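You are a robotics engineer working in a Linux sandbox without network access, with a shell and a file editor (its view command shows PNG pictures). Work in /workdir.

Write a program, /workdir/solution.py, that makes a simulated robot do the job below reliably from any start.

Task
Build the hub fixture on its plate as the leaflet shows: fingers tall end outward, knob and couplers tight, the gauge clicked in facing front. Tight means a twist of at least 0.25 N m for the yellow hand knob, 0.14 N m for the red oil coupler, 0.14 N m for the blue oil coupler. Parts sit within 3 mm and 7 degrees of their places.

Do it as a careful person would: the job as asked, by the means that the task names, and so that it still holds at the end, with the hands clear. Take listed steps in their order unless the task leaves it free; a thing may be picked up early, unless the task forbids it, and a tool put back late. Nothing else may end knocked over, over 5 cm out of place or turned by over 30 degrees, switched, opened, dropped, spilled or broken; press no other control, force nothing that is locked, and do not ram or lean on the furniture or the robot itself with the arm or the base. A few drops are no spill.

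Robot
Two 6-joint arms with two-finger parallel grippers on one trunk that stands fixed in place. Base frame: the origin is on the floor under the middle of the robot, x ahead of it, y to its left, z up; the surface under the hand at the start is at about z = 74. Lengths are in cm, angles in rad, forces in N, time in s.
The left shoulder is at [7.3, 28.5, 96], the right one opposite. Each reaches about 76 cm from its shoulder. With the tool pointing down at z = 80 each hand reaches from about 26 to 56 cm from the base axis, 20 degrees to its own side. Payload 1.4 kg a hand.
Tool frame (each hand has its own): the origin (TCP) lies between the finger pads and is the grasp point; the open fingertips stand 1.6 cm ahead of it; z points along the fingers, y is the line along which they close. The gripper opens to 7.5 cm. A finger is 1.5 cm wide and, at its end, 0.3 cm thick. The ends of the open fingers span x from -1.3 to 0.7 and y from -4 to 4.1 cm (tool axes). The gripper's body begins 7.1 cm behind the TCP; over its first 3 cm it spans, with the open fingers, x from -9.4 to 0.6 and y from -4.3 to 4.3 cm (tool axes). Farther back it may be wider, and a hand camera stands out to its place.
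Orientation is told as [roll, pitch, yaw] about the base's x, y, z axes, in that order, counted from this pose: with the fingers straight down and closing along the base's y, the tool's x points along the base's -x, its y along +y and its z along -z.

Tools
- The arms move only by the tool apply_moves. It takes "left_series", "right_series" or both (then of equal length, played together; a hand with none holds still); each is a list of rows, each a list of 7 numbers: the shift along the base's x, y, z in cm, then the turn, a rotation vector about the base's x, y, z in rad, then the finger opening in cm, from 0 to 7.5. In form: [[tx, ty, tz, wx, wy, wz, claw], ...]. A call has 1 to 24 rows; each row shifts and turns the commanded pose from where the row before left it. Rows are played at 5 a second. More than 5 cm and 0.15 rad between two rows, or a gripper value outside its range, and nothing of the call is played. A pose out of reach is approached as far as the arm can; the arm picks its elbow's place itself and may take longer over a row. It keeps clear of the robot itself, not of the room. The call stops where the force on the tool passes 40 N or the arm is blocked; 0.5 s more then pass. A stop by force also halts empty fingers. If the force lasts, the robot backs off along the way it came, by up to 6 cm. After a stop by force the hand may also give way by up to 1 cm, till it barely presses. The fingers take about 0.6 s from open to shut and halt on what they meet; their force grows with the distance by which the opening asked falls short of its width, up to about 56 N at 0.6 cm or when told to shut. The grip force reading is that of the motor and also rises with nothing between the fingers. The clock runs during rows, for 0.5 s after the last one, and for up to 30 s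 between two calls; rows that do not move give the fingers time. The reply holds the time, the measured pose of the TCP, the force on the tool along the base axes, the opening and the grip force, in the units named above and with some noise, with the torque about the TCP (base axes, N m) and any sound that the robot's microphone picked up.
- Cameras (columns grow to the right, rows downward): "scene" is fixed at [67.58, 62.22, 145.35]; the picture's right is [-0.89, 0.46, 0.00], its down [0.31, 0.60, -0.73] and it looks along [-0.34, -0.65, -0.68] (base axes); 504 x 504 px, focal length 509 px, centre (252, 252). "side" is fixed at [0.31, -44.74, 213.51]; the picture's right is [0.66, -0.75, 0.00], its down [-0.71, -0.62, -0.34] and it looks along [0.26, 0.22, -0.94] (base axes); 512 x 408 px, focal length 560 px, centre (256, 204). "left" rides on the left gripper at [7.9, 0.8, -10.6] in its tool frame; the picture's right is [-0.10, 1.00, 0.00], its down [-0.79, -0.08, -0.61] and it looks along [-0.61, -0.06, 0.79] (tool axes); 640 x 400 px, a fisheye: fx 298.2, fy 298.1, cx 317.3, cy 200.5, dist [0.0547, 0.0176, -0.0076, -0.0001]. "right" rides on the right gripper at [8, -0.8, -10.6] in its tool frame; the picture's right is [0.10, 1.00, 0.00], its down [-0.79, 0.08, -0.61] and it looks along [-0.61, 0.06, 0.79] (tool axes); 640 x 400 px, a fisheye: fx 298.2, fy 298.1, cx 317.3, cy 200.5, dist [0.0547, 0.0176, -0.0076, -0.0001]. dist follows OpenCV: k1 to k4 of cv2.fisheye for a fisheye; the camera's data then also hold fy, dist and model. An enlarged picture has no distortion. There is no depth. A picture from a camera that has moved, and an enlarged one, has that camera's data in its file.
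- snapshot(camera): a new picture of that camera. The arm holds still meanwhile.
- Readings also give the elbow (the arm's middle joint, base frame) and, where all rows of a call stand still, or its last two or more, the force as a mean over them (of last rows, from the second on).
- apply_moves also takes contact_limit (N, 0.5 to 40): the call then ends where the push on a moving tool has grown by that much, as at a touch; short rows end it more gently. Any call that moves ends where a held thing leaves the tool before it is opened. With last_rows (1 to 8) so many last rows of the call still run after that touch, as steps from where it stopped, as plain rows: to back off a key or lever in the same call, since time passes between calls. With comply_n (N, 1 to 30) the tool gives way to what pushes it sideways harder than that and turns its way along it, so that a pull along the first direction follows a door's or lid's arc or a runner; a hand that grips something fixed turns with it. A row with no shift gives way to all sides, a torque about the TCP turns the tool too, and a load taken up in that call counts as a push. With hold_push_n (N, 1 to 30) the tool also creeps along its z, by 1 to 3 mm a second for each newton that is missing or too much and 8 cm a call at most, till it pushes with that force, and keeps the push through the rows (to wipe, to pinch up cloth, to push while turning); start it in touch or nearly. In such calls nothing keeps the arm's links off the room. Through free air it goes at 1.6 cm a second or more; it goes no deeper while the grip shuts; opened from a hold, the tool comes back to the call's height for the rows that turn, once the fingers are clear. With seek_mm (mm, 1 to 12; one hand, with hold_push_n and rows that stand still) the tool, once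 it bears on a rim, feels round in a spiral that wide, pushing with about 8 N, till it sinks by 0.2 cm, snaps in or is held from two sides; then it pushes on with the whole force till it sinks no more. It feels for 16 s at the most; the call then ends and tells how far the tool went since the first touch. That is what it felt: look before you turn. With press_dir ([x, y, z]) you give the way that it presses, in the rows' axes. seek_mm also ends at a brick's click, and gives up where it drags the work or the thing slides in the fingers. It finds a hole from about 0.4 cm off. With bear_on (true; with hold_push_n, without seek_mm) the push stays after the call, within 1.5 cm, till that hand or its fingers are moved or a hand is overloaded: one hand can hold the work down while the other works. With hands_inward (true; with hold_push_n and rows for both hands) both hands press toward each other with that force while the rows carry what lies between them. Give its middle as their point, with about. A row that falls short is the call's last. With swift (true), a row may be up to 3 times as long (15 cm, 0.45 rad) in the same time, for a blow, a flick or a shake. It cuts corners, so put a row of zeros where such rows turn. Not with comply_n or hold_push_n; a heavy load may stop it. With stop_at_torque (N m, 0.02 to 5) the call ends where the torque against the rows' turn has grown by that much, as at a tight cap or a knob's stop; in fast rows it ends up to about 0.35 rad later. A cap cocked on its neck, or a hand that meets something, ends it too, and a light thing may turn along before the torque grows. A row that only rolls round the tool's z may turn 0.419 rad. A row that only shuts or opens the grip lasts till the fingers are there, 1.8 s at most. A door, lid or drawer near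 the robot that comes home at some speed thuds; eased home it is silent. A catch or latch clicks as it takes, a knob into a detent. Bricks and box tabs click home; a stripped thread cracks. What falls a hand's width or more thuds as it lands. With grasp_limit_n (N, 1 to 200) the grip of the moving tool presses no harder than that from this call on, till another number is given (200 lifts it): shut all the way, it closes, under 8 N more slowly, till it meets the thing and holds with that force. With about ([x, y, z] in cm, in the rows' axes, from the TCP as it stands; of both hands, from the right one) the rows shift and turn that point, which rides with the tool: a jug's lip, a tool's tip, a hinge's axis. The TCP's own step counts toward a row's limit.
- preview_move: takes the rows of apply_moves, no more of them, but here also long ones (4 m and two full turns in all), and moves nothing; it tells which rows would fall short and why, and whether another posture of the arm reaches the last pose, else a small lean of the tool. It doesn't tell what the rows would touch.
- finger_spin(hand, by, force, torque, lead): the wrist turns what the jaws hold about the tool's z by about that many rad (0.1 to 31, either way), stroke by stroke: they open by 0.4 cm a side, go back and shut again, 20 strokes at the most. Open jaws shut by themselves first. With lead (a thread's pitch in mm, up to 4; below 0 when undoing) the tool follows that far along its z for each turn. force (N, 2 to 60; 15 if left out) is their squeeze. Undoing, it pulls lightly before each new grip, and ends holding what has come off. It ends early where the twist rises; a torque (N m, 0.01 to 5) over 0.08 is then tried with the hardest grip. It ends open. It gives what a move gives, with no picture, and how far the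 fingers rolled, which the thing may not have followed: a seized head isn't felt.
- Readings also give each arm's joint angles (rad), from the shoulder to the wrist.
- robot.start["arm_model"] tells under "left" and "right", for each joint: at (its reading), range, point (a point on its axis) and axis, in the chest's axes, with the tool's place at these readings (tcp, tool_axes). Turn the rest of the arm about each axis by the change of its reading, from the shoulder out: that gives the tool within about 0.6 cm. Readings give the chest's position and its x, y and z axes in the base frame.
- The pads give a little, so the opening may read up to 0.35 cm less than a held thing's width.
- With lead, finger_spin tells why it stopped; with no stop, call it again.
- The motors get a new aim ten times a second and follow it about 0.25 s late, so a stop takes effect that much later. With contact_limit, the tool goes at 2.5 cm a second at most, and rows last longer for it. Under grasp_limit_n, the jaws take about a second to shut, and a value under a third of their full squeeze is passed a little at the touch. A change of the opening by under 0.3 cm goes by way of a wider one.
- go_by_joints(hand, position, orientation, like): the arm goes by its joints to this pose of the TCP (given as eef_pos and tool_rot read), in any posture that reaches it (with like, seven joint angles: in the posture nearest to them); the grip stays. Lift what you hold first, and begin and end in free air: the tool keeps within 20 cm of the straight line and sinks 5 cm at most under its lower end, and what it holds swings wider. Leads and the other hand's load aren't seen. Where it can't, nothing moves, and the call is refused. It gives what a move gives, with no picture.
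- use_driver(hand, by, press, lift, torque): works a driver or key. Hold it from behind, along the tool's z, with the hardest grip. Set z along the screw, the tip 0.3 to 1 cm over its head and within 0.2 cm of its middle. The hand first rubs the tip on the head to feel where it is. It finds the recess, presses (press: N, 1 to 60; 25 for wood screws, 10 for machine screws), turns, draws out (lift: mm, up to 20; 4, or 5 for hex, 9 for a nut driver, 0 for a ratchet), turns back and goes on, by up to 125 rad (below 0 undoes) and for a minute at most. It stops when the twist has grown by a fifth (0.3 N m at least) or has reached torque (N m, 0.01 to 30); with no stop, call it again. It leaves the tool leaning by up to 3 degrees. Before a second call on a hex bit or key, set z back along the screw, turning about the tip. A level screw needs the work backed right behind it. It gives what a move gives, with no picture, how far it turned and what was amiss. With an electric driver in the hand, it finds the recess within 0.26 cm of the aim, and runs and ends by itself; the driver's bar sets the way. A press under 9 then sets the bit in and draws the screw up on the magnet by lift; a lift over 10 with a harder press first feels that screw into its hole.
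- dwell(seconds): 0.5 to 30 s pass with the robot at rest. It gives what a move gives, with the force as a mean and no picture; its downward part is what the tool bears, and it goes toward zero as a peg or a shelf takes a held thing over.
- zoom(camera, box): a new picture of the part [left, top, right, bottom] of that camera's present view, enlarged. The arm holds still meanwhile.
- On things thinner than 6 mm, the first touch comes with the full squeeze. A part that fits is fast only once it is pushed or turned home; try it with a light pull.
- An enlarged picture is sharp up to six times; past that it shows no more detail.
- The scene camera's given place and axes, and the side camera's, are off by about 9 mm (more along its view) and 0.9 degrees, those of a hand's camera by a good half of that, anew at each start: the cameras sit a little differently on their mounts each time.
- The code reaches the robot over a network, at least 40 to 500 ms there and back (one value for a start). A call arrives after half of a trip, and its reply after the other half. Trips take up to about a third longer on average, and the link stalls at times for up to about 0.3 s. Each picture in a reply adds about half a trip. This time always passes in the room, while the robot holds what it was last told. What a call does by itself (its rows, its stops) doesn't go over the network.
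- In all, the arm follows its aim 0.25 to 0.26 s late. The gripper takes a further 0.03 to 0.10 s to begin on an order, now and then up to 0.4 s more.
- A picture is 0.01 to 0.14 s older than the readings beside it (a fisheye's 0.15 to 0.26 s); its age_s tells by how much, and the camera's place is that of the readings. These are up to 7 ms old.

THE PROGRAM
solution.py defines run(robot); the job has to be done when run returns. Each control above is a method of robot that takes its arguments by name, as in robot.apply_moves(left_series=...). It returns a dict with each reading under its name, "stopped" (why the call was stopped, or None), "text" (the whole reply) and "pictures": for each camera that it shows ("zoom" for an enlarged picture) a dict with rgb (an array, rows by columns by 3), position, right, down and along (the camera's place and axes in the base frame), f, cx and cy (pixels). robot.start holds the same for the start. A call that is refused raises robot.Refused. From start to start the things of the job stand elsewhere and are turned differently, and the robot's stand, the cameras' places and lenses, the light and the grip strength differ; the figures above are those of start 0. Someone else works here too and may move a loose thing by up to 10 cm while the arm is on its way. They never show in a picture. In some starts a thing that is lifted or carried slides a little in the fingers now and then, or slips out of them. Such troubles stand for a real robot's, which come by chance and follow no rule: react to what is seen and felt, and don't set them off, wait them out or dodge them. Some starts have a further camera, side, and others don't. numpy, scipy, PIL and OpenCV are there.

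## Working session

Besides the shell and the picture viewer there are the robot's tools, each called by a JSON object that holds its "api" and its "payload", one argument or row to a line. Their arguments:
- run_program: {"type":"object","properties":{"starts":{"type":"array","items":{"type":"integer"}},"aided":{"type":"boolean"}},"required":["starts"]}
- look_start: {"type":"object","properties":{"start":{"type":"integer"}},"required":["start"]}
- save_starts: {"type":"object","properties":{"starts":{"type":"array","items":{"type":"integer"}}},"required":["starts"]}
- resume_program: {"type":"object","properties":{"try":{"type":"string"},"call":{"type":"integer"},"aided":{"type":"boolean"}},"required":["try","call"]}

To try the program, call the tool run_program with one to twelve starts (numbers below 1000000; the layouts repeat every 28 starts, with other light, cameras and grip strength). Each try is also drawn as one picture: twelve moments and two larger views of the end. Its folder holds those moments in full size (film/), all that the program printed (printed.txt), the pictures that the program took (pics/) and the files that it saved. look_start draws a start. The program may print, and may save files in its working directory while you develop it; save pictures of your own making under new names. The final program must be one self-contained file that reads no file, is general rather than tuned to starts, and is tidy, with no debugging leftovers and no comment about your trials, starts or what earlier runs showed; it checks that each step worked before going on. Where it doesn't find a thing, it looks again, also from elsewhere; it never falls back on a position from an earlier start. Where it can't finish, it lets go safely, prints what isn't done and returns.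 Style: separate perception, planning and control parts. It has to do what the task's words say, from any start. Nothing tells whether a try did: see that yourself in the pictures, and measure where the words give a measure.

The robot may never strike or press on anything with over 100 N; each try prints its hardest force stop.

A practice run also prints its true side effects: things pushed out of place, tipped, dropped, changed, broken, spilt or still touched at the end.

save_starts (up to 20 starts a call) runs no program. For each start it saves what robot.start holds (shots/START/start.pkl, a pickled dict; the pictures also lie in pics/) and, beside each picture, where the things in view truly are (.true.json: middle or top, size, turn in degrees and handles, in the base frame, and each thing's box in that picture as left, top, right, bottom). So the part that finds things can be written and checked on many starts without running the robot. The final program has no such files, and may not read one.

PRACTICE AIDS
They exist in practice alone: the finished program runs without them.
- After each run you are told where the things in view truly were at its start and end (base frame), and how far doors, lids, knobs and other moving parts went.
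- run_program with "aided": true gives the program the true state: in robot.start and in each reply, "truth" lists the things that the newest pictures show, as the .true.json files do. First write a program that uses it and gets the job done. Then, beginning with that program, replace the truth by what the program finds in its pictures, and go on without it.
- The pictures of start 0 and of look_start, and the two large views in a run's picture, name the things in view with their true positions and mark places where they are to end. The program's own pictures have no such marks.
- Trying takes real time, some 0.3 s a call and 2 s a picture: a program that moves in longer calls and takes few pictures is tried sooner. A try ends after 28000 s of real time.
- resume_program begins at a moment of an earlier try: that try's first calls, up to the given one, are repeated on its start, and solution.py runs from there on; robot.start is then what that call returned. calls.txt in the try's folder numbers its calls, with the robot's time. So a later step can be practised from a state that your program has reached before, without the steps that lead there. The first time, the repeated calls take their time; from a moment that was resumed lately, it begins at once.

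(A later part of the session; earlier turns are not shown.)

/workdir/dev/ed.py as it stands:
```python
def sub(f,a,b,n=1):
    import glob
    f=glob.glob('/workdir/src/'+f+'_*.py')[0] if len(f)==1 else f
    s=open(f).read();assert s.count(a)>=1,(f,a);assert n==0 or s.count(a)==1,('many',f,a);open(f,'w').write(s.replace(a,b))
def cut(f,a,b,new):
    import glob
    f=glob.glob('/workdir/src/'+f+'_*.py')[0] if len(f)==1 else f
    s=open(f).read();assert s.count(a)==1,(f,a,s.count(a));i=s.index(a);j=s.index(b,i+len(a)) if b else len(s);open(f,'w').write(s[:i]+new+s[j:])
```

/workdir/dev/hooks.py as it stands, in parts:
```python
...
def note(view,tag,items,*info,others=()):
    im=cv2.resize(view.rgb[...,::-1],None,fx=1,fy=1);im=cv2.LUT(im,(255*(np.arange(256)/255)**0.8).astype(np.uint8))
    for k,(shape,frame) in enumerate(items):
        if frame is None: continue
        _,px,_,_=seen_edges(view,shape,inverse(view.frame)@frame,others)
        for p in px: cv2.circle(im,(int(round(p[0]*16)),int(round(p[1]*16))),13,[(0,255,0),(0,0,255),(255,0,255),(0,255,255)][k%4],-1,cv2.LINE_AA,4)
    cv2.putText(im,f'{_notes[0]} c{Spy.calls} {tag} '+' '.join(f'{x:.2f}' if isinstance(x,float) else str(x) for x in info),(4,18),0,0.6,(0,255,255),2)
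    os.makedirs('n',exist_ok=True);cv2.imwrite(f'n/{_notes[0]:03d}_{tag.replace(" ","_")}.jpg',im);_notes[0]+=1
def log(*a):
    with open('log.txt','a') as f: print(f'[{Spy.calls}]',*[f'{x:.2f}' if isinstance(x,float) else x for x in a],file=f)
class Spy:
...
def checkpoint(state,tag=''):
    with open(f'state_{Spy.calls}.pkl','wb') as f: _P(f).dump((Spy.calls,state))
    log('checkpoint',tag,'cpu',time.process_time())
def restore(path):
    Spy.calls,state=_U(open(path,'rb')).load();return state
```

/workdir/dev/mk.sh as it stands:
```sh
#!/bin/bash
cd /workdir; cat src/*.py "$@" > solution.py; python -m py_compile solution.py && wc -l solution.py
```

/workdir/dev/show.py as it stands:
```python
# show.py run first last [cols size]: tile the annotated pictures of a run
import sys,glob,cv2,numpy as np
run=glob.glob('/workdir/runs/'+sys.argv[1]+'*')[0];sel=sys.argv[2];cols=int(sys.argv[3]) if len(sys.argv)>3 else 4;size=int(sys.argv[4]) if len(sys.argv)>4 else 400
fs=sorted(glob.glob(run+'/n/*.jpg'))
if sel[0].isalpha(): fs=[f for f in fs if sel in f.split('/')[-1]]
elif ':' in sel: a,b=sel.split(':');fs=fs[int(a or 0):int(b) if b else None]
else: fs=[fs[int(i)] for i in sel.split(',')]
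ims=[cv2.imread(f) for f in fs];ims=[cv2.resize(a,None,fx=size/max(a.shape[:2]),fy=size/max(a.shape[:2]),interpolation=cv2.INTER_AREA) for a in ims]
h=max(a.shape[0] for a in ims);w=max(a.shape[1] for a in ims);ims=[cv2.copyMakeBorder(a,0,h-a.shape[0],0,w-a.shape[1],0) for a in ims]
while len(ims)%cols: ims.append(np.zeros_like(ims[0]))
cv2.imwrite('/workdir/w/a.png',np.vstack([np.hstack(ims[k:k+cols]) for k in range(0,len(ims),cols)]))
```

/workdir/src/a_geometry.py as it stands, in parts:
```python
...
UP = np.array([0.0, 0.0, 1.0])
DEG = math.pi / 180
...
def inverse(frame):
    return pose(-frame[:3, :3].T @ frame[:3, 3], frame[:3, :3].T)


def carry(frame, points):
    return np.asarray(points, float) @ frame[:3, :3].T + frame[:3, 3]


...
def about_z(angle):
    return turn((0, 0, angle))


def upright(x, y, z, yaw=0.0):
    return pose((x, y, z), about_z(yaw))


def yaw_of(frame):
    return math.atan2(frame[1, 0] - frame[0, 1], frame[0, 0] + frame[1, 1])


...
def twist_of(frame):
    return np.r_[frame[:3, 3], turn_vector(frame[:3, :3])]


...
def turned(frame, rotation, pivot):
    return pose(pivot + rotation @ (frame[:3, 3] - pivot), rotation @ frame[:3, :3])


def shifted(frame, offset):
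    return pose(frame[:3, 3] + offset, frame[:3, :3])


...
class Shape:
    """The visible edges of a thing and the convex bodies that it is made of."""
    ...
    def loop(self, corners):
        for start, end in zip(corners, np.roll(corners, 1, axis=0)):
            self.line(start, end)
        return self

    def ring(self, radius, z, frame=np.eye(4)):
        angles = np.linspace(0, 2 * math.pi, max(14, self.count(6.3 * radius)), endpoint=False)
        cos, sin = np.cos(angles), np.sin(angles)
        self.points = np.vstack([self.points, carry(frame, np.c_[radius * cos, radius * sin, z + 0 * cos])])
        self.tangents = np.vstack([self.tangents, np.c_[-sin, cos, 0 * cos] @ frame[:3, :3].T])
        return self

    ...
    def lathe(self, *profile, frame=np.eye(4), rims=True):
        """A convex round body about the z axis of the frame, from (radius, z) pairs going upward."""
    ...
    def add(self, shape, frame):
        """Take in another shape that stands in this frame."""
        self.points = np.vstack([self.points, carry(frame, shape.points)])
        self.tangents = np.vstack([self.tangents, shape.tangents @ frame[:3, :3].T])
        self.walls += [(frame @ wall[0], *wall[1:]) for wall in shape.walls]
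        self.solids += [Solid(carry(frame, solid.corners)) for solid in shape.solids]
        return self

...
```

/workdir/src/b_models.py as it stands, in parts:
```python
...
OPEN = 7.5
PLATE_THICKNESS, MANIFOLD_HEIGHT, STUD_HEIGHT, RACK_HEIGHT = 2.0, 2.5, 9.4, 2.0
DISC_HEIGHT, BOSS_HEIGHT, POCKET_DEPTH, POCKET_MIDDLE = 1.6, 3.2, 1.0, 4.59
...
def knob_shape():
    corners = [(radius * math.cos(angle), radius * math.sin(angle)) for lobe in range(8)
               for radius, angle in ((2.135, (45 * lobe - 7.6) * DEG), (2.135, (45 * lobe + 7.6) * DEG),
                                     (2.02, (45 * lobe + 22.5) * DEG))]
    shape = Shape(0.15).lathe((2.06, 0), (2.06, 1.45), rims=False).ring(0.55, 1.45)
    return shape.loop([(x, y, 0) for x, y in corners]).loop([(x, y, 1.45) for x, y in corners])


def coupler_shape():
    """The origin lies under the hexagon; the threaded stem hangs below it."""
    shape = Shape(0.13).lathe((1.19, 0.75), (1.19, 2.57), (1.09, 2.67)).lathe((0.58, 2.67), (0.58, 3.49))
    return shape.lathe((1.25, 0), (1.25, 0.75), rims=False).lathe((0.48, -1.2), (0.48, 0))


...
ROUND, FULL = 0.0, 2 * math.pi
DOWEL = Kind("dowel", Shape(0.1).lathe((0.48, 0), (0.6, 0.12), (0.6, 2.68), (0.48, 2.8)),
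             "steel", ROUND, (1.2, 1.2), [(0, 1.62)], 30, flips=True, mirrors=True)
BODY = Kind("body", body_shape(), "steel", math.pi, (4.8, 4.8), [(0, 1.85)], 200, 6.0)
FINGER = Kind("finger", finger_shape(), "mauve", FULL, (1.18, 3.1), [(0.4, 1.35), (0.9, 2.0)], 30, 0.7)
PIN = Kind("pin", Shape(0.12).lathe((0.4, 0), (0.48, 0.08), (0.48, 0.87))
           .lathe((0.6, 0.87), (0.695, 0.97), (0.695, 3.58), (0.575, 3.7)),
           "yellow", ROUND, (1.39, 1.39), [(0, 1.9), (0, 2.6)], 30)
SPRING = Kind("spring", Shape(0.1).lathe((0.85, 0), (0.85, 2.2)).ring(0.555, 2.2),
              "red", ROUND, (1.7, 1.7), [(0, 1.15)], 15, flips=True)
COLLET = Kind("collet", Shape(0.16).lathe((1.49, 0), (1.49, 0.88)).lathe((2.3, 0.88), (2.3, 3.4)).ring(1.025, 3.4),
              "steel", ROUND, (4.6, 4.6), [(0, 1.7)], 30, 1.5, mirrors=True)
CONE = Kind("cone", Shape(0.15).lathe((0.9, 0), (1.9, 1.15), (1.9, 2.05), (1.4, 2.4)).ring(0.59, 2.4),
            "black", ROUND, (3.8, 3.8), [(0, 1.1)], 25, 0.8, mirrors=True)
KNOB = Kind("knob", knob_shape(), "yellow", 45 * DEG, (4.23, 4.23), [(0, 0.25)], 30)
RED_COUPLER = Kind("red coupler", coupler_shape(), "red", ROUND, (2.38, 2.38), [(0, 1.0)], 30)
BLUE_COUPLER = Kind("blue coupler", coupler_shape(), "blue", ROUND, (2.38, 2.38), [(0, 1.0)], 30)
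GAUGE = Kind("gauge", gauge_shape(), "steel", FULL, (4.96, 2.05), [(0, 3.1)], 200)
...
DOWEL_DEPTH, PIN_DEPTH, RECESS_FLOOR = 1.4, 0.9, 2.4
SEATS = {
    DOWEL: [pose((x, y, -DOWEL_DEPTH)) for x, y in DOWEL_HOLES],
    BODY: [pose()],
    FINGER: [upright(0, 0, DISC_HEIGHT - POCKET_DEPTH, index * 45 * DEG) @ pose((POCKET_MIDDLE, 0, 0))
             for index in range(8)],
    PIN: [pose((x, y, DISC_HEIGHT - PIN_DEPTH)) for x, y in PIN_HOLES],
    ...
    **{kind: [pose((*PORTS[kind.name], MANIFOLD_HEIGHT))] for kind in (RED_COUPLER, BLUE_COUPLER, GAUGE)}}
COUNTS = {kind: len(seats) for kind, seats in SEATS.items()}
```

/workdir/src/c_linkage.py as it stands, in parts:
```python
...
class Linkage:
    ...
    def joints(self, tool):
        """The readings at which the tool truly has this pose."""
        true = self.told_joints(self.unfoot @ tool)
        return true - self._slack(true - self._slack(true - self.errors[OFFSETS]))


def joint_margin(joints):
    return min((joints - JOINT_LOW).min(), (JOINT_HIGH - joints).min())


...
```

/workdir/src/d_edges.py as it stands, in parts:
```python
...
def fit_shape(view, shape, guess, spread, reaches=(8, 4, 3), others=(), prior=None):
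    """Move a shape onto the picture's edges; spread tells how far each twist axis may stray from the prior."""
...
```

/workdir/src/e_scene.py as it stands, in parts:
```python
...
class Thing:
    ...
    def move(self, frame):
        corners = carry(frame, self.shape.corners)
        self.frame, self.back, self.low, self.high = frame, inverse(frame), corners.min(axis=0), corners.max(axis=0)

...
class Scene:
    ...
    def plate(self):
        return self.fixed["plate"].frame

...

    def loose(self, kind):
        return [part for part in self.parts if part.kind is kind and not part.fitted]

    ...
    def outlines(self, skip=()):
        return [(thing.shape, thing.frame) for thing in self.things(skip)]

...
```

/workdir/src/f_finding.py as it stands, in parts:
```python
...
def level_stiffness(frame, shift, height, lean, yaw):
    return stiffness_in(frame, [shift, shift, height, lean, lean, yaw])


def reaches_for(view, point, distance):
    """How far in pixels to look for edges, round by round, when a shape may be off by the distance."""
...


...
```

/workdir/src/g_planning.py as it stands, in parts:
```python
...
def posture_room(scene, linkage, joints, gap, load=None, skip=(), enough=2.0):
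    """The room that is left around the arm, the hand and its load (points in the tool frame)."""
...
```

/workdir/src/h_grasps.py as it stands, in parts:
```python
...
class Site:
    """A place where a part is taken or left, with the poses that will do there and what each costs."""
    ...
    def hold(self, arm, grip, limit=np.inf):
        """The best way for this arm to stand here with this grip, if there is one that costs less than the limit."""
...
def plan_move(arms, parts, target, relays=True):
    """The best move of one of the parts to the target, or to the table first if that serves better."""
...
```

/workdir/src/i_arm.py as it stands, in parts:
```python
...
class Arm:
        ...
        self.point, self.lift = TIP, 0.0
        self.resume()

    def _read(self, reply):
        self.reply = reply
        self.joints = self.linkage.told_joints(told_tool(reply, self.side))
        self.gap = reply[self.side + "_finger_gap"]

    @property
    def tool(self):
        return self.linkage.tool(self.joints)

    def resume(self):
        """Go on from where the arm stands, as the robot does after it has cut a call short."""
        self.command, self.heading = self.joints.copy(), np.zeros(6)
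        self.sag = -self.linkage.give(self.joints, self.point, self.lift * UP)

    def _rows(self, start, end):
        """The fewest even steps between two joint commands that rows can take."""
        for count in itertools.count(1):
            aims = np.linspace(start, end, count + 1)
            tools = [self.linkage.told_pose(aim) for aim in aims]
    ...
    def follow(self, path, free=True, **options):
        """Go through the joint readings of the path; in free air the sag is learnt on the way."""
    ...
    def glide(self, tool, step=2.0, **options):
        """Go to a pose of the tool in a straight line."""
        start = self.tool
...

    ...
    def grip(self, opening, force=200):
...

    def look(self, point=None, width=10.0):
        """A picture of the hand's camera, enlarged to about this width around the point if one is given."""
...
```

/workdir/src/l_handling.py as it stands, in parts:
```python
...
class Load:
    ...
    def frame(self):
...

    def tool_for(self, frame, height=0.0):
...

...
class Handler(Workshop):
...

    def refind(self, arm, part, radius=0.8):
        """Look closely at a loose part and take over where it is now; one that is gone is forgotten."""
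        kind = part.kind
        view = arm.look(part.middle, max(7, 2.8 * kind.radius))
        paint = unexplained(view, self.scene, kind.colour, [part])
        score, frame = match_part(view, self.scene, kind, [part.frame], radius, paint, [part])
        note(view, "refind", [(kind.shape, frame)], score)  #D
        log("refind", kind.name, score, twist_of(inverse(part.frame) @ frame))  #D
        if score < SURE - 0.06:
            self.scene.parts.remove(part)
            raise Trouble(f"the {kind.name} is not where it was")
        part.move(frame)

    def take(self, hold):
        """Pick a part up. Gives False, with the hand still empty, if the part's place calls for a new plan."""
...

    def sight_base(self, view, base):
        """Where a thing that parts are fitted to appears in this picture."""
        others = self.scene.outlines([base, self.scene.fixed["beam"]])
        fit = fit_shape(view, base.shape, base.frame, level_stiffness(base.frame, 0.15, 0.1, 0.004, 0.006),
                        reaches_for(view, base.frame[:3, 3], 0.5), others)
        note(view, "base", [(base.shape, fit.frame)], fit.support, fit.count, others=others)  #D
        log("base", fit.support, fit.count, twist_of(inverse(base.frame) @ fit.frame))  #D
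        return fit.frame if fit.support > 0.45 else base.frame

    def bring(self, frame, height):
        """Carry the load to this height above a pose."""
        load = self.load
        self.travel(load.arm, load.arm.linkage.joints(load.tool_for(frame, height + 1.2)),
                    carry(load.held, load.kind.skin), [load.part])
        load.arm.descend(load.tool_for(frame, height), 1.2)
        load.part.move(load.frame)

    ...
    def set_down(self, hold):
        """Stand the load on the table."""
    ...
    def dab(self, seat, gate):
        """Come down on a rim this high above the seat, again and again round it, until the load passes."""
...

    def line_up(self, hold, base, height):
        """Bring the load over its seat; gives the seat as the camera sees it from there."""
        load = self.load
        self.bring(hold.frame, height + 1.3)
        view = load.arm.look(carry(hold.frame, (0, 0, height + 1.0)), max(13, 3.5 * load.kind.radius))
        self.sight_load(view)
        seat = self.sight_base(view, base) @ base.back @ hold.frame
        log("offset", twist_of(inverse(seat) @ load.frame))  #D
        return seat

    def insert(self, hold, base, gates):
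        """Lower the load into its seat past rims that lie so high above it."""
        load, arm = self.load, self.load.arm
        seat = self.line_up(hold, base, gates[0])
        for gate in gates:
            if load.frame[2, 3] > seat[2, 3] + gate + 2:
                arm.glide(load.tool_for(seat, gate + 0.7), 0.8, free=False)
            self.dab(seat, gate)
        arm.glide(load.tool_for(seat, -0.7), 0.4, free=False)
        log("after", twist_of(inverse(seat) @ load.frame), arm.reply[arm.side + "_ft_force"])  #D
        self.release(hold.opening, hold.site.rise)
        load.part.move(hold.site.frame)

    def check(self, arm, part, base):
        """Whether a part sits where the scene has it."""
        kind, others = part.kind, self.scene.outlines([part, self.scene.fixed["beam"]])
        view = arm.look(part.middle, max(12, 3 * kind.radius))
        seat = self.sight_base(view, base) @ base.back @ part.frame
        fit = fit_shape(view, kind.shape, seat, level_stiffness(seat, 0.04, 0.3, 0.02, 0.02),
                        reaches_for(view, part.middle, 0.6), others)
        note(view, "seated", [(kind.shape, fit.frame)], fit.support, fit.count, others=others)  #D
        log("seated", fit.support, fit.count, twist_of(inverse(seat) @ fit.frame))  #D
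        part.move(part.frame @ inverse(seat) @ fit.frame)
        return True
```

View /workdir/w/a.png

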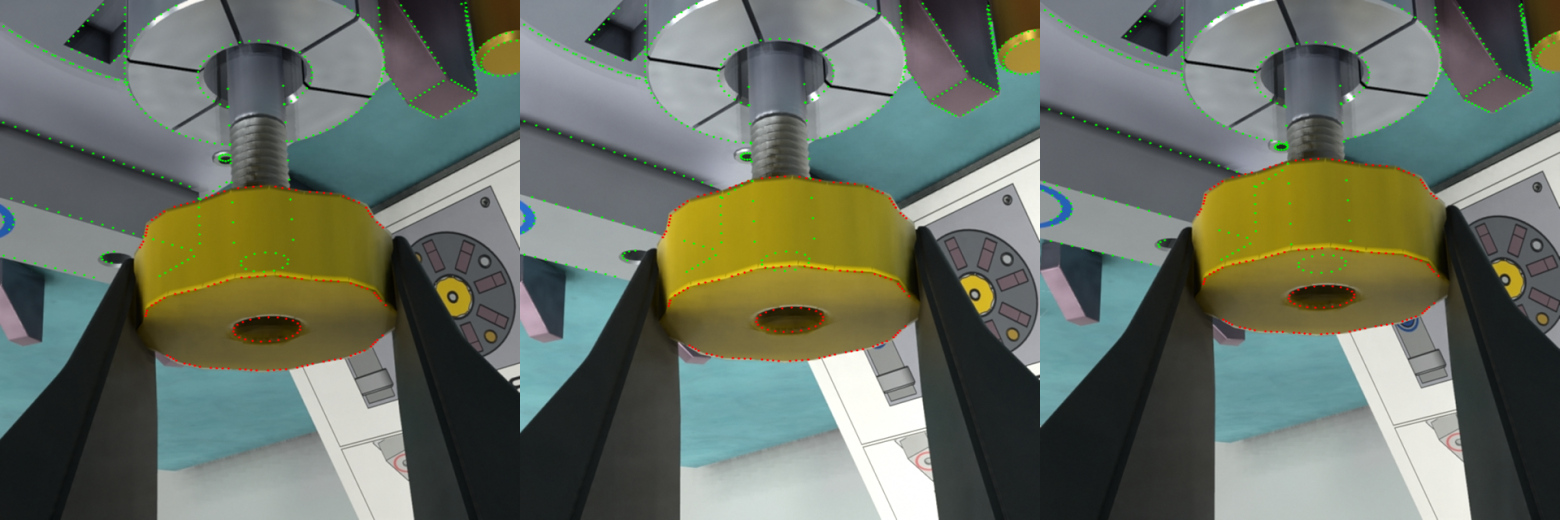

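```bash
cd /workdir && python - <<'E'
exec(open('dev/ed.py').read())
sub('b','''((2.135, (45 * lobe - 7.6) * DEG), (2.135, (45 * lobe + 7.6) * DEG),
                                     (2.02, (45 * lobe + 22.5) * DEG))]''','''((2.075, (45 * lobe - 7.5) * DEG), (2.075, (45 * lobe + 7.5) * DEG),
                                     (1.975, (45 * lobe + 22.5) * DEG))]''')
sub('b','lathe((2.06, 0), (2.06, 1.45), rims=False).ring(0.55, 1.45)','lathe((1.99, 0), (1.99, 1.4), rims=False).ring(0.54, 1.4)')
sub('b','[(x, y, 1.45) for','[(x, y, 1.4) for')
sub('b','(4.23, 4.23), [(0, 0.25)]','(4.13, 4.13), [(0, 0.25)]')
sub('b','COUNTS = {','''RIMS = {DOWEL: [DOWEL_DEPTH], BODY: [STUD_HEIGHT, 2.8 - DOWEL_DEPTH], FINGER: [POCKET_DEPTH], PIN: [PIN_DEPTH],
        SPRING: [STUD_HEIGHT - RECESS_FLOOR], COLLET: [STUD_HEIGHT - RECESS_FLOOR, BOSS_HEIGHT - RECESS_FLOOR],
        CONE: [STUD_HEIGHT - 4.7], KNOB: [STUD_HEIGHT - 7.1], RED_COUPLER: [1.2], BLUE_COUPLER: [1.2], GAUGE: [1.2]}
COUNTS = {''')
sub('e','''    def loose(self, kind):''','''    def assembly(self):
        """The plate with the parts that are fitted, as one shape, and the things that do not belong to it."""
        shape, members = Shape(1.0), [self.fixed["plate"]] + [part for part in self.parts if part.fitted]
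        for member in members:
            shape.add(member.shape, inverse(self.plate) @ member.frame)
        return shape, self.outlines(members + [self.fixed["beam"]])

    def loose(self, kind):''')
cut('l','    def sight_base(self','    def bring(','''    def sight_fixture(self, view):
        """The small motion that takes the fixture from where the scene has it to where this picture shows it."""
        plate, (shape, others) = self.scene.plate, self.scene.assembly()
        fit = fit_shape(view, shape, plate, level_stiffness(plate, 0.2, 0.15, 0.004, 0.005),
                        reaches_for(view, plate[:3, 3], 0.6), others)
        note(view, "base", [(shape, fit.frame)], fit.support, fit.count, others=others)  #D
        log("base", fit.support, fit.count, twist_of(inverse(plate) @ fit.frame))  #D
        return fit.frame @ inverse(plate) if fit.support > 0.4 else np.eye(4)

''')
sub('l','def line_up(self, hold, base, height)','def line_up(self, hold, height)')
sub('l','seat = self.sight_base(view, base) @ base.back @ hold.frame','seat = self.sight_fixture(view) @ hold.frame')
sub('l','def insert(self, hold, base, gates)','def insert(self, hold, gates)')
sub('l','self.line_up(hold, base, gates[0])','self.line_up(hold, gates[0])')
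sub('l','def check(self, arm, part, base)','def check(self, arm, part)')
sub('l','self.sight_base(view, base) @ base.back @ part.frame','self.sight_fixture(view) @ part.frame')
sub('l','        part.move(part.frame @ inverse(seat) @ fit.frame)\n','')
sub('l','def refind(self, arm, part, radius=0.8)','def refind(self, arm, part, radius=1.3)')
E
cat > dev/e10.py <<'E'
def ft(arm): return np.array(arm.reply[arm.side+'_ft_force']),np.array(arm.reply[arm.side+'_wrist_torque'])
def do(w,kind,seat):
    sc=w.scene;gates=RIMS[kind]
    for attempt in range(5):
        target=Site(sc,kind,sc.plate@seat,max(4,gates[0]+2.5),care=1.0)
        m=plan_move(w.arms,sc.loose(kind),target);log('== plan',kind.name,m.cost,m.take.arm.side,m.take.opening,'tilt',math.acos(min(1,-(m.leave.frame@m.leave.grip.tool)[2,2]))/DEG,m.take.grip.cost,'direct' if m.leave.site is target else 'relay')
        if not w.take(m.take): continue
        if m.leave.site is not target: w.set_down(m.leave);continue
        if kind is KNOB: return m
        p=m.take.site.part;w.insert(m.leave,gates);w.check(m.take.arm,p);p.fitted=True;checkpoint(w);return
def run(robot):
    Spy.robot=robot;w=restore('/workdir/runs/025_start0/state_272.pkl');sc=w.scene
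    for p in list(sc.parts):
        if p.kind is CONE: p.fitted=False;p.move(upright(23.3,-10.2,74))
        if p.kind is PIN and p.frame[0,3]<40: sc.parts.remove(p)
        if p.kind in (BODY,SPRING,COLLET): p.move(sc.plate@SEATS[p.kind][0])
        if p.kind is FINGER and p.fitted: p.move(min((sc.plate@s for s in SEATS[FINGER]),key=lambda s:np.linalg.norm((s-p.frame)[:3,3])))
        if p.kind is PIN and p.fitted: p.move(sc.plate@SEATS[PIN][0])
    do(w,CONE,SEATS[CONE][0])
    m=do(w,KNOB,SEATS[KNOB][0]);arm=m.take.arm;load=w.load
    seat=w.line_up(m.leave,2.3);w.dab(seat,2.3)
    for z in (1.0,0.3,-0.3,-1.0):
        arm.glide(load.tool_for(seat,z),0.4,free=False)
        log('down',z,twist_of(inverse(seat)@load.frame),*ft(arm))
    note(arm.look(seat[:3,3],8),'dab',[(KNOB.shape,load.frame)])
    checkpoint((w,seat))
E
dev/mk.sh dev/hooks.py dev/e10.py
```

```text
1868 solution.py
```

{"api": "resume_program", "payload": {
  "try": "026_start0",
  "call": 272
}}

```text
start 0: the program ran to its end; ended at 530 s after 36 calls; force stops 0; side effects: fix knob is still touched; picture: runs/027_start0/film.png
truly, at the start (base frame, cm): steel dowel middle [28.8, 6.6, 75.4], turned -17.0 degrees; brass stop pin middle [45.6, -33.4, 75.8], turned -6.0 degrees; steel dowel middle [22.0, -18.0, 75.4], turned -93.0 degrees; brass stop pin middle [30.8, -23.5, 75.8], turned 180.0 degrees; grey fixture body middle [48.6, 5.1, 75.6], turned -166.0 degrees; rest finger middle [34.0, -31.8, 75.7], turned 1.0 degrees; rest finger middle [33.2, -36.9, 75.7], turned -18.0 degrees; rest finger middle [39.8, -36.3, 75.7], turned 3.0 degrees; rest finger middle [40.5, -43.6, 75.7], turned -32.0 degrees; rest finger middle [55.4, -23.9, 75.7], turned -10.0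 degrees; rest finger middle [50.1, -37.9, 75.7], turned -26.0 degrees; rest finger middle [58.2, -37.8, 75.7], turned 16.0 degrees; rest finger middle [49.3, -47.5, 75.7], turned -27.0 degrees; red spring middle [33.0, 10.3, 75.1], turned 8.0 degrees; slotted collet middle [50.1, 30.3, 75.7], turned 132.0 degrees; black spreader cone middle [23.1, -9.5, 75.2], turned -97.0 degrees
truly, at the end (base frame, cm): brass stop pin middle [32.6, -15.3, 74.7], turned 180.0 degrees; steel dowel middle [40.4, -5.9, 76.0], turned -95.0 degrees; brass stop pin middle [47.6, -8.9, 78.5], turned 177.0 degrees; grey fixture body middle [42.5, -11.0, 77.6], turned -90.0 degrees; rest finger middle [34.0, -31.8, 75.7], turned 1.0 degrees; rest finger middle [47.0, -11.0, 78.3], turned 1.0 degrees; rest finger middle [39.8, -36.3, 75.7], turned 3.0 degrees; rest finger middle [45.7, -7.8, 78.3], turned 45.0 degrees; rest finger middle [55.4, -23.9, 75.7], turned -10.0 degrees; rest finger middle [50.1, -37.9, 75.7], turned -26.0 degrees; rest finger middle [58.2, -37.8, 75.7], turned 16.0 degrees; rest finger middle [49.3, -47.5, 75.7], turned -27.0 degrees; slotted collet middle [42.5, -11.0, 80.1], turned 83.0 degrees; black spreader cone middle [42.5, -11.0, 81.9], turned 7.0 degrees; yellow hand knob middle [42.5, -11.0, 84.9], turned -114.0 degrees; red oil coupler middle [27.5, -30.3, 77.3], turned -90.0 degrees
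```

```bash
cd /workdir && cut -c1-190 runs/027_start0/log.txt; python dev/show.py 027_start0 3,5,9,10 4 400
```

```text
[272] == plan cone 2.68 right 5.60 tilt 0.00 0.00 relay
[274] refind cone 0.7631158 [-1.4   -0.106 -0.082  0.     0.002 -0.   ]
[274] == plan cone 1.85 right 5.60 tilt 20.00 0.00 direct
[276] refind cone 0.807462 [ 0.086 -0.108 -0.061  0.     0.001  0.   ]
[278]   at grasp [0.089 0.095 0.048] [-0.09   0.252  0.261]
[279] gripped cone 3.72 21.80
[280] lifted [-0.085  0.119 -0.29 ] [0.6, 0.7, -2.2]
[281] held 0.92 177 [-0.064 -0.012  0.008] [-0.002  0.271 -0.002] 3.72
[284] held 0.93 177 [ 0.023 -0.052 -0.003] [0.014 0.24  0.014] 3.72
[284] base 0.77 984 [ 0.048  0.131 -0.091  0.001 -0.006  0.   ]
[284] offset [-0.144  0.128  6.191 -0.003  0.003  0.005]
[285]   dab 4.70 [0. 0.] [ 0.042 -0.052 -0.587] [-0.167  0.289  0.164] [-0.3, 0.0, -0.1]
[286] after [-0.021 -0.138  0.278 -0.003  0.013  0.003] [-0.8, 1.6, 4.4]
[290] base 0.80 1060 [ 0.085  0.142 -0.033 -0.    -0.006  0.003]
[290] seated 0.96 157 [ 0.04   0.009  0.041 -0.002  0.005 -0.   ]
[290] checkpoint  cpu 8.15
[290] == plan knob 1.25 left 5.93 tilt 32.00 0.00 direct
[294] refind knob 0.5475843 [ 0.    -0.891  0.01  -0.001  0.    -0.   ]
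[296]   at grasp [-0.072 -0.005  0.041] [-0.275 -0.026 -0.067]
[297] gripped knob 4.05 27.50
[298] lifted [ 0.138 -0.137  0.202] [-0.7, 0.3, -2.1]
[299] held 0.66 148 [-0.077  0.004  0.274] [ 0.009 -0.606  0.071] 4.05
[302] held 0.82 146 [ 0.024  0.002 -0.01 ] [ 0.091 -0.302  0.028] 4.04
[302] base 0.65 1138 [-0.164 -0.22  -0.109 -0.002  0.012 -0.004]
[302] offset [-0.103  0.394  3.621  0.011 -0.011  0.004]
[303]   dab 2.30 [0. 0.] [ 0.137 -0.15  -0.562] [-0.229 -0.632  0.065] [-0.2, -1.2, 1.5]
[304] down 1.00 [ 0.246 -0.03   1.43  -0.001 -0.012  0.001] [ 2.2 -0.8  4.1] [ 0.04  0.09 -0.03]
[305] down 0.30 [ 0.242 -0.064  1.4   -0.001 -0.014  0.001] [ 1.  -0.6  6.7] [0.13 0.12 0.  ]
[306] down -0.30 [ 0.267 -0.08   1.351 -0.    -0.016  0.003] [ 0.6 -0.7  8.6] [0.17 0.08 0.02]
[307] down -1.00 [ 0.259 -0.052  1.292 -0.001 -0.019  0.003] [-2.2  2.6 10.2] [0.03 0.05 0.04]
[308] checkpoint  cpu 10.81
```

View /workdir/w/a.png

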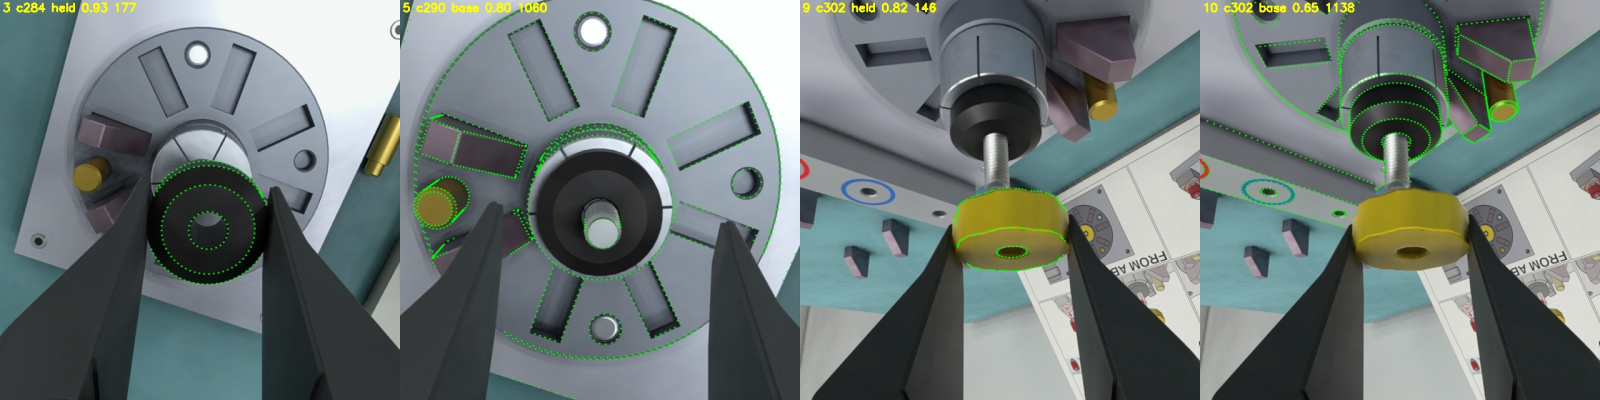

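```bash
cd /workdir && cat > dev/e10.py <<'E'
def ft(arm): return np.array(arm.reply[arm.side+'_ft_force']),np.array(arm.reply[arm.side+'_wrist_torque'])
def run(robot):
    Spy.robot=robot;w,seat=restore('/workdir/runs/027_start0/state_308.pkl');sc=w.scene
    load=w.load;arm=load.arm;L=arm.linkage
    tool0=arm.tool;axis=load.frame[:3,3];z0=axis[2]
    def at(a,dz): return L.joints(shifted(turned(tool0,about_z(a),axis),dz*UP))
    ok=[a for a in range(-180,181,15) if joint_margin(at(a*DEG,0))>0.05 and posture_room(sc,L,at(a*DEG,-1),6,skip=[load.part])>0]
    log('ok',ok)
    hi,lo=45*DEG,-45*DEG;now=0;dz=0;total=0
    for k in range(14):
        arm.grip(0,12)
        zg=arm.tool[2,3]
        try: arm.follow([at(a,dz-0.4) for a in np.arange(now,lo-0.01,-7.5*DEG)],free=False,stop_at_torque=0.15)
        except Trouble as e: log('stop',e)
        rel=arm.tool@inverse(tool0);end=yaw_of(rel);total+=now-end
        log('stroke',k,total/DEG,'gap',arm.gap,'z grip',zg-tool0[2,3],'end',carry(rel,axis)-axis,*ft(arm))
        stopped=arm.reply['stopped']
        arm.follow([arm.joints],free=False)
        arm.grip(5.8,12)
        if k%2==1 or stopped:
            v=arm.look(axis,12);d=w.sight_fixture(v)
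            f=fit_shape(v,KNOB.shape,arm.tool@load.held,level_stiffness(arm.tool@load.held,0.1,0.3,0.01,0.2),(24,12,6,4,3));note(v,'knob',[(KNOB.shape,f.frame)],f.support)
            q=inverse(d@sc.plate)@f.frame;log('   seen',f.support,q[:3,3],yaw_of(q)/DEG)
            dz=(d@sc.plate@q)[2,3]-z0
        if stopped: break
        arm.follow([at(a,dz) for a in np.arange(end,hi+0.01,7.5*DEG)]+[at(hi,dz)]);now=hi
    checkpoint((w,seat,tool0,axis,dz,total,yaw_of(arm.tool@inverse(tool0))))
E
dev/mk.sh dev/hooks.py dev/e10.py
```

```text
1869 solution.py
```

{"api": "resume_program", "payload": {
  "try": "027_start0",
  "call": 308
}}

```text
start 0: the program ran to its end; ended at 597 s after 32 calls; force stops 0; side effects: none; picture: runs/028_start0/film.png
truly, at the start (base frame, cm): steel dowel middle [28.8, 6.6, 75.4], turned -17.0 degrees; brass stop pin middle [45.6, -33.4, 75.8], turned -6.0 degrees; steel dowel middle [22.0, -18.0, 75.4], turned -93.0 degrees; brass stop pin middle [30.8, -23.5, 75.8], turned 180.0 degrees; grey fixture body middle [48.6, 5.1, 75.6], turned -166.0 degrees; rest finger middle [34.0, -31.8, 75.7], turned 1.0 degrees; rest finger middle [33.2, -36.9, 75.7], turned -18.0 degrees; rest finger middle [39.8, -36.3, 75.7], turned 3.0 degrees; rest finger middle [40.5, -43.6, 75.7], turned -32.0 degrees; rest finger middle [55.4, -23.9, 75.7], turned -10.0 degrees; rest finger middle [50.1, -37.9, 75.7], turned -26.0 degrees; rest finger middle [58.2, -37.8, 75.7], turned 16.0 degrees; rest finger middle [49.3, -47.5, 75.7], turned -27.0 degrees; red spring middle [33.0, 10.3, 75.1], turned 8.0 degrees; slotted collet middle [50.1, 30.3, 75.7], turned 132.0 degrees; black spreader cone middle [23.1, -9.5, 75.2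], turned -97.0 degrees
truly, at the end (base frame, cm): steel dowel middle [44.6, -16.1, 76.0], turned -62.0 degrees; brass stop pin middle [32.6, -15.3, 74.7], turned 180.0 degrees; steel dowel middle [40.4, -5.9, 76.0], turned -95.0 degrees; brass stop pin middle [47.6, -8.9, 78.5], turned 177.0 degrees; grey fixture body middle [42.5, -11.0, 77.6], turned -90.0 degrees; rest finger middle [34.0, -31.8, 75.7], turned 1.0 degrees; rest finger middle [47.0, -11.0, 78.3], turned 1.0 degrees; rest finger middle [39.8, -36.3, 75.7], turned 3.0 degrees; rest finger middle [45.7, -7.8, 78.3], turned 45.0 degrees; rest finger middle [55.4, -23.9, 75.7], turned -10.0 degrees; rest finger middle [50.1, -37.9, 75.7], turned -26.0 degrees; rest finger middle [58.2, -37.8, 75.7], turned 16.0 degrees; rest finger middle [49.3, -47.5, 75.7], turned -27.0 degrees; slotted collet middle [42.5, -11.0, 80.1], turned 83.0 degrees; black spreader cone middle [42.5, -11.0, 81.9], turned 7.0 degrees; yellow hand knob middle [42.5, -11.0, 84.8], turned -165.0 degrees
```

```bash
cd /workdir && cut -c1-190 runs/028_start0/log.txt | grep -v base
```

```text
[308] ok [-60, -45, -30, -15, 0, 15, 30, 45, 60]
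[310] stroke 0 44.52 gap 4.04 z grip -0.06 end [-0.046  0.13   0.074] [-4.7  3.6  0. ] [ 0.   -0.13  0.06]
[315] stroke 1 133.70 gap 4.03 z grip 1.01 end [-0.049  0.053  0.829] [-3.9  3.8  3.8] [-0.03 -0.1   0.04]
[318]    seen 0.15 [ 0.015 -0.203  9.344] -81.87
[321] stroke 2 223.16 gap 4.00 z grip 0.42 end [-0.01   0.222  0.36 ] [-5.1  2.8 -0.4] [-0.04 -0.35  0.08]
[326] stroke 3 312.26 gap 4.05 z grip 1.01 end [-0.081  0.46   0.879] [-3.4  4.   0.1] [-0.02 -0.08  0.1 ]
[329]    seen 0.26 [-0.063  0.26   9.199] -79.71
[332] stroke 4 401.66 gap 4.05 z grip 0.50 end [-0.04   0.314  0.418] [-7.8  5.1 -0.3] [-0.02 -0.31  0.15]
[337]   stopped: apply_moves stopped in row 3 (left hand): the torque grew by the amount asked; the commanded pose is now the measured one
[337] stop stopped in row 3 (left hand): the torque grew by the amount asked; the commanded pose is now the measured one
[337] stroke 5 405.73 gap 4.07 z grip 0.61 end [0.276 0.382 0.602] [-2.   3.8 -2.2] [ 0.1  -0.04 -0.07]
[340]    seen 0.41 [0.176 0.002 9.65 ] -6.72
[340] checkpoint  cpu 2.97
```

```bash
cd /workdir && python dev/show.py 028_start0 knob 3 450; sed -n 309,316p runs/028_start0/calls.txt | cut -c1-200; ls runs/028_start0
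```

```text
309 531.5 s apply_moves
310 533.7 s apply_moves
311 534.7 s apply_moves
312 536.1 s apply_moves
313 539.7 s apply_moves
314 542.3 s apply_moves
315 545.7 s apply_moves
316 546.6 s apply_moves
calls.txt
film
film.png
log.txt
n
pics
printed.txt
solution.py
state_340.pkl
```

View /workdir/w/a.png

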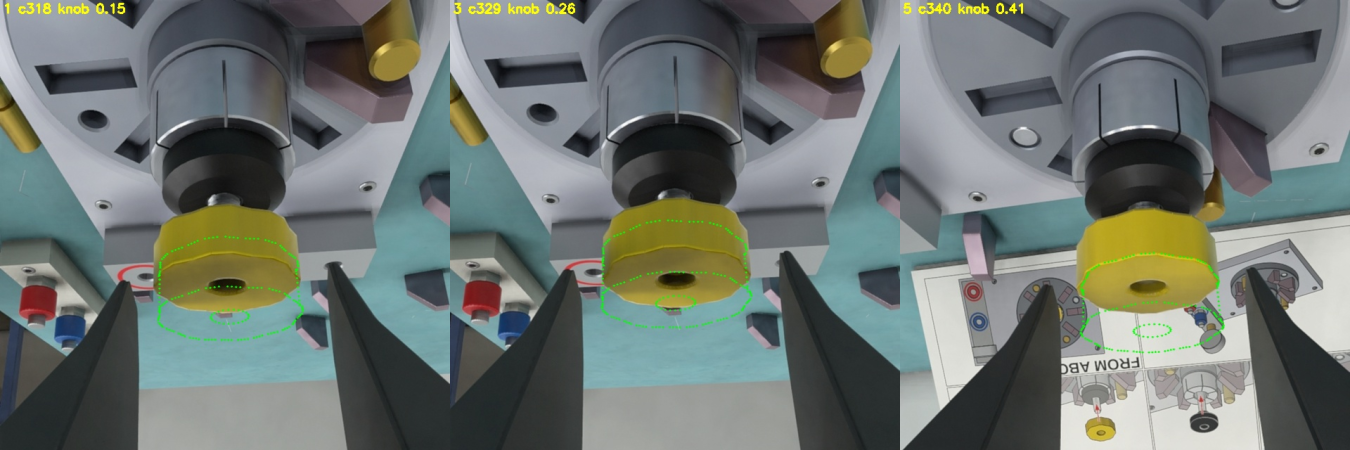

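```bash
cd /workdir && python - <<'E'
exec(open('dev/ed.py').read())
cut('b','    shape = Shape(0.15).lathe((1.99','def coupler_shape','''    shape = Shape(0.15).lathe((0.9, 0), (0.9, 0.4), rims=False).lathe((1.99, 0.4), (1.99, 1.8), rims=False)
    return shape.ring(0.54, 1.8).loop([(x, y, 0.4) for x, y in corners]).loop([(x, y, 1.8) for x, y in corners])


''')
sub('b','(4.13, 4.13), [(0, 0.25)]','(4.13, 4.13), [(0, 0.35)]')
sub('i','''    def resume(self):''','''    @property
    def torque(self):
        """The torque on the tool about the upright, in N m."""
        return self.reply[self.side + "_wrist_torque"][2]

    def resume(self):''')
E
cat > src/m_screwing.py <<'E'

class Wrench:
    """Turns a part in the hand about its upright axis, stroke by stroke."""

    STEP = 7.5 * DEG

    def __init__(self, scene, load, seat):
        self.load, self.arm, self.seat = load, load.arm, seat
        self.tool = load.tool_for(seat)
        self.opening = min(OPEN, load.width + 1.7)
        self.height, self.angle = (load.frame - seat)[2, 3], 0.0
        back, forth = (self.reach(scene, sign) for sign in (1, -1))
        steps = min(24, back + forth)
        steps -= steps % 6 if load.kind.period and steps >= 6 else 0
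        self.last = -self.STEP * round(steps * forth / max(1, back + forth))
        self.first = self.last + self.STEP * steps

    def joints(self, angle, height):
        return self.arm.linkage.joints(shifted(turned(self.tool, about_z(angle), self.seat[:3, 3]), height * UP))

    def reach(self, scene, sign):
        """For how many steps the open hand can swing this way."""
        for steps, height in itertools.product(range(1, 25), (self.height, -0.3)):
            joints = self.joints(sign * steps * self.STEP, height)
            if joint_margin(joints) < 0.1 or posture_room(scene, self.arm.linkage, joints, self.opening,
                                                          skip=[self.load.part], enough=0.1) < 0:
                return steps - 1
        return 24

    def swing(self, angle, start, end, free):
        count = 1 + max(1, round(abs(angle - self.angle) / self.STEP))
        path = [self.joints(*pair) for pair in zip(np.linspace(self.angle, angle, count), np.linspace(start, end, count))]
        self.arm.follow(path[1:], free=free)
        self.angle = angle

    def stroke(self, force, pitch, push):
        """Grip, and turn clockwise as far as the hand can; gives the torque at the end."""
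        self.arm.grip(0, force)
        start, self.height = self.height, max(0, self.height - pitch * (self.angle - self.last) / FULL)
        self.swing(self.last, start - push, self.height - push, False)
        return self.arm.torque

    def go_back(self):
        self.arm.grip(self.opening)
        self.swing(self.first, self.height, self.height, True)

E
cat > dev/e10.py <<'E'
def ft(arm): return np.array(arm.reply[arm.side+'_ft_force']),np.array(arm.reply[arm.side+'_wrist_torque'])
def do(w,kind,seat):
    sc=w.scene;gates=RIMS[kind]
    for attempt in range(5):
        target=Site(sc,kind,sc.plate@seat,max(4,gates[0]+2.5),care=1.0)
        m=plan_move(w.arms,sc.loose(kind),target);log('== plan',kind.name,m.cost,m.take.arm.side,m.take.opening,'tilt',math.acos(min(1,-(m.leave.frame@m.leave.grip.tool)[2,2]))/DEG,m.take.grip.cost,'direct' if m.leave.site is target else 'relay')
        if not w.take(m.take): continue
        if m.leave.site is not target: w.set_down(m.leave);continue
        return m
def see(w,arm,kind,guess):
    sc=w.scene;v=arm.look(guess[:3,3],12);d=w.sight_fixture(v)
    f=fit_shape(v,kind.shape,d@guess,level_stiffness(guess,0.1,0.3,0.01,0.2),(24,12,6,4,3));note(v,'knob',[(kind.shape,f.frame)],f.support)
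    q=inverse(d@sc.plate)@f.frame;log('   seen',f.support,q[:3,3],yaw_of(q)/DEG)
def run(robot):
    Spy.robot=robot;w=restore('/workdir/runs/027_start0/state_290.pkl');sc=w.scene
    m=do(w,KNOB,SEATS[KNOB][0]);arm=m.take.arm;load=w.load
    seat=w.line_up(m.leave,2.3);w.dab(seat,2.3)
    arm.glide(load.tool_for(seat,0.2),0.4,free=False)
    log('down',twist_of(inverse(seat)@load.frame),*ft(arm))
    W=Wrench(sc,load,seat);log('span',W.first/DEG,W.last/DEG);arm.lift=0;total=0;hits=0
    for k in range(34):
        total+=W.angle-W.last;g=(load.frame-seat)[:3,3]
        t=W.stroke(15,0.15,0.3)
        log('stroke',k,total/DEG,W.height,'gap',arm.gap,'grip at',g,'end',(load.frame-seat)[:3,3],(yaw_of(inverse(seat)@load.frame)-W.last)/DEG,*ft(arm))
        hits+=t>0.3
        if hits==2: break
        W.go_back()
        if k%6==5: see(w,arm,KNOB,shifted(seat,W.height*UP))
    W.go_back();see(w,arm,KNOB,shifted(seat,W.height*UP))
    checkpoint((w,W))
E
dev/mk.sh dev/hooks.py dev/e10.py
```

```text
1923 solution.py
```

{"api": "resume_program", "payload": {
  "try": "027_start0",
  "call": 290
}}

```text
start 0: the program ran to its end; ended at 875 s after 158 calls; force stops 0; side effects: none; picture: runs/029_start0/film.png
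truly, at the start (base frame, cm): steel dowel middle [28.8, 6.6, 75.4], turned -17.0 degrees; brass stop pin middle [45.6, -33.4, 75.8], turned -6.0 degrees; steel dowel middle [22.0, -18.0, 75.4], turned -93.0 degrees; brass stop pin middle [30.8, -23.5, 75.8], turned 180.0 degrees; grey fixture body middle [48.6, 5.1, 75.6], turned -166.0 degrees; rest finger middle [34.0, -31.8, 75.7], turned 1.0 degrees; rest finger middle [33.2, -36.9, 75.7], turned -18.0 degrees; rest finger middle [39.8, -36.3, 75.7], turned 3.0 degrees; rest finger middle [40.5, -43.6, 75.7], turned -32.0 degrees; rest finger middle [55.4, -23.9, 75.7], turned -10.0 degrees; rest finger middle [50.1, -37.9, 75.7], turned -26.0 degrees; rest finger middle [58.2, -37.8, 75.7], turned 16.0 degrees; rest finger middle [49.3, -47.5, 75.7], turned -27.0 degrees; red spring middle [33.0, 10.3, 75.1], turned 8.0 degrees; slotted collet middle [50.1, 30.3, 75.7], turned 132.0 degrees; black spreader cone middle [23.1, -9.5, 75.2], turned -97.0 degrees
truly, at the end (base frame, cm): steel dowel middle [44.6, -16.1, 76.0], turned -62.0 degrees; brass stop pin middle [32.6, -15.3, 74.7], turned 180.0 degrees; steel dowel middle [40.4, -5.9, 76.0], turned -96.0 degrees; brass stop pin middle [47.6, -8.9, 78.5], turned 177.0 degrees; grey fixture body middle [42.5, -11.0, 77.6], turned -90.0 degrees; rest finger middle [34.0, -31.8, 75.7], turned 1.0 degrees; rest finger middle [47.0, -11.0, 78.3], turned 1.0 degrees; rest finger middle [39.8, -36.3, 75.7], turned 3.0 degrees; rest finger middle [45.7, -7.8, 78.3], turned 45.0 degrees; rest finger middle [55.4, -23.9, 75.7], turned -10.0 degrees; rest finger middle [50.1, -37.9, 75.7], turned -26.0 degrees; rest finger middle [58.2, -37.8, 75.7], turned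 16.0 degrees; rest finger middle [49.3, -47.5, 75.7], turned -27.0 degrees; slotted collet middle [42.5, -11.0, 80.1], turned 83.0 degrees; black spreader cone middle [42.5, -11.0, 81.9], turned 7.0 degrees; yellow hand knob middle [42.5, -11.0, 84.0], turned -139.0 degrees
```

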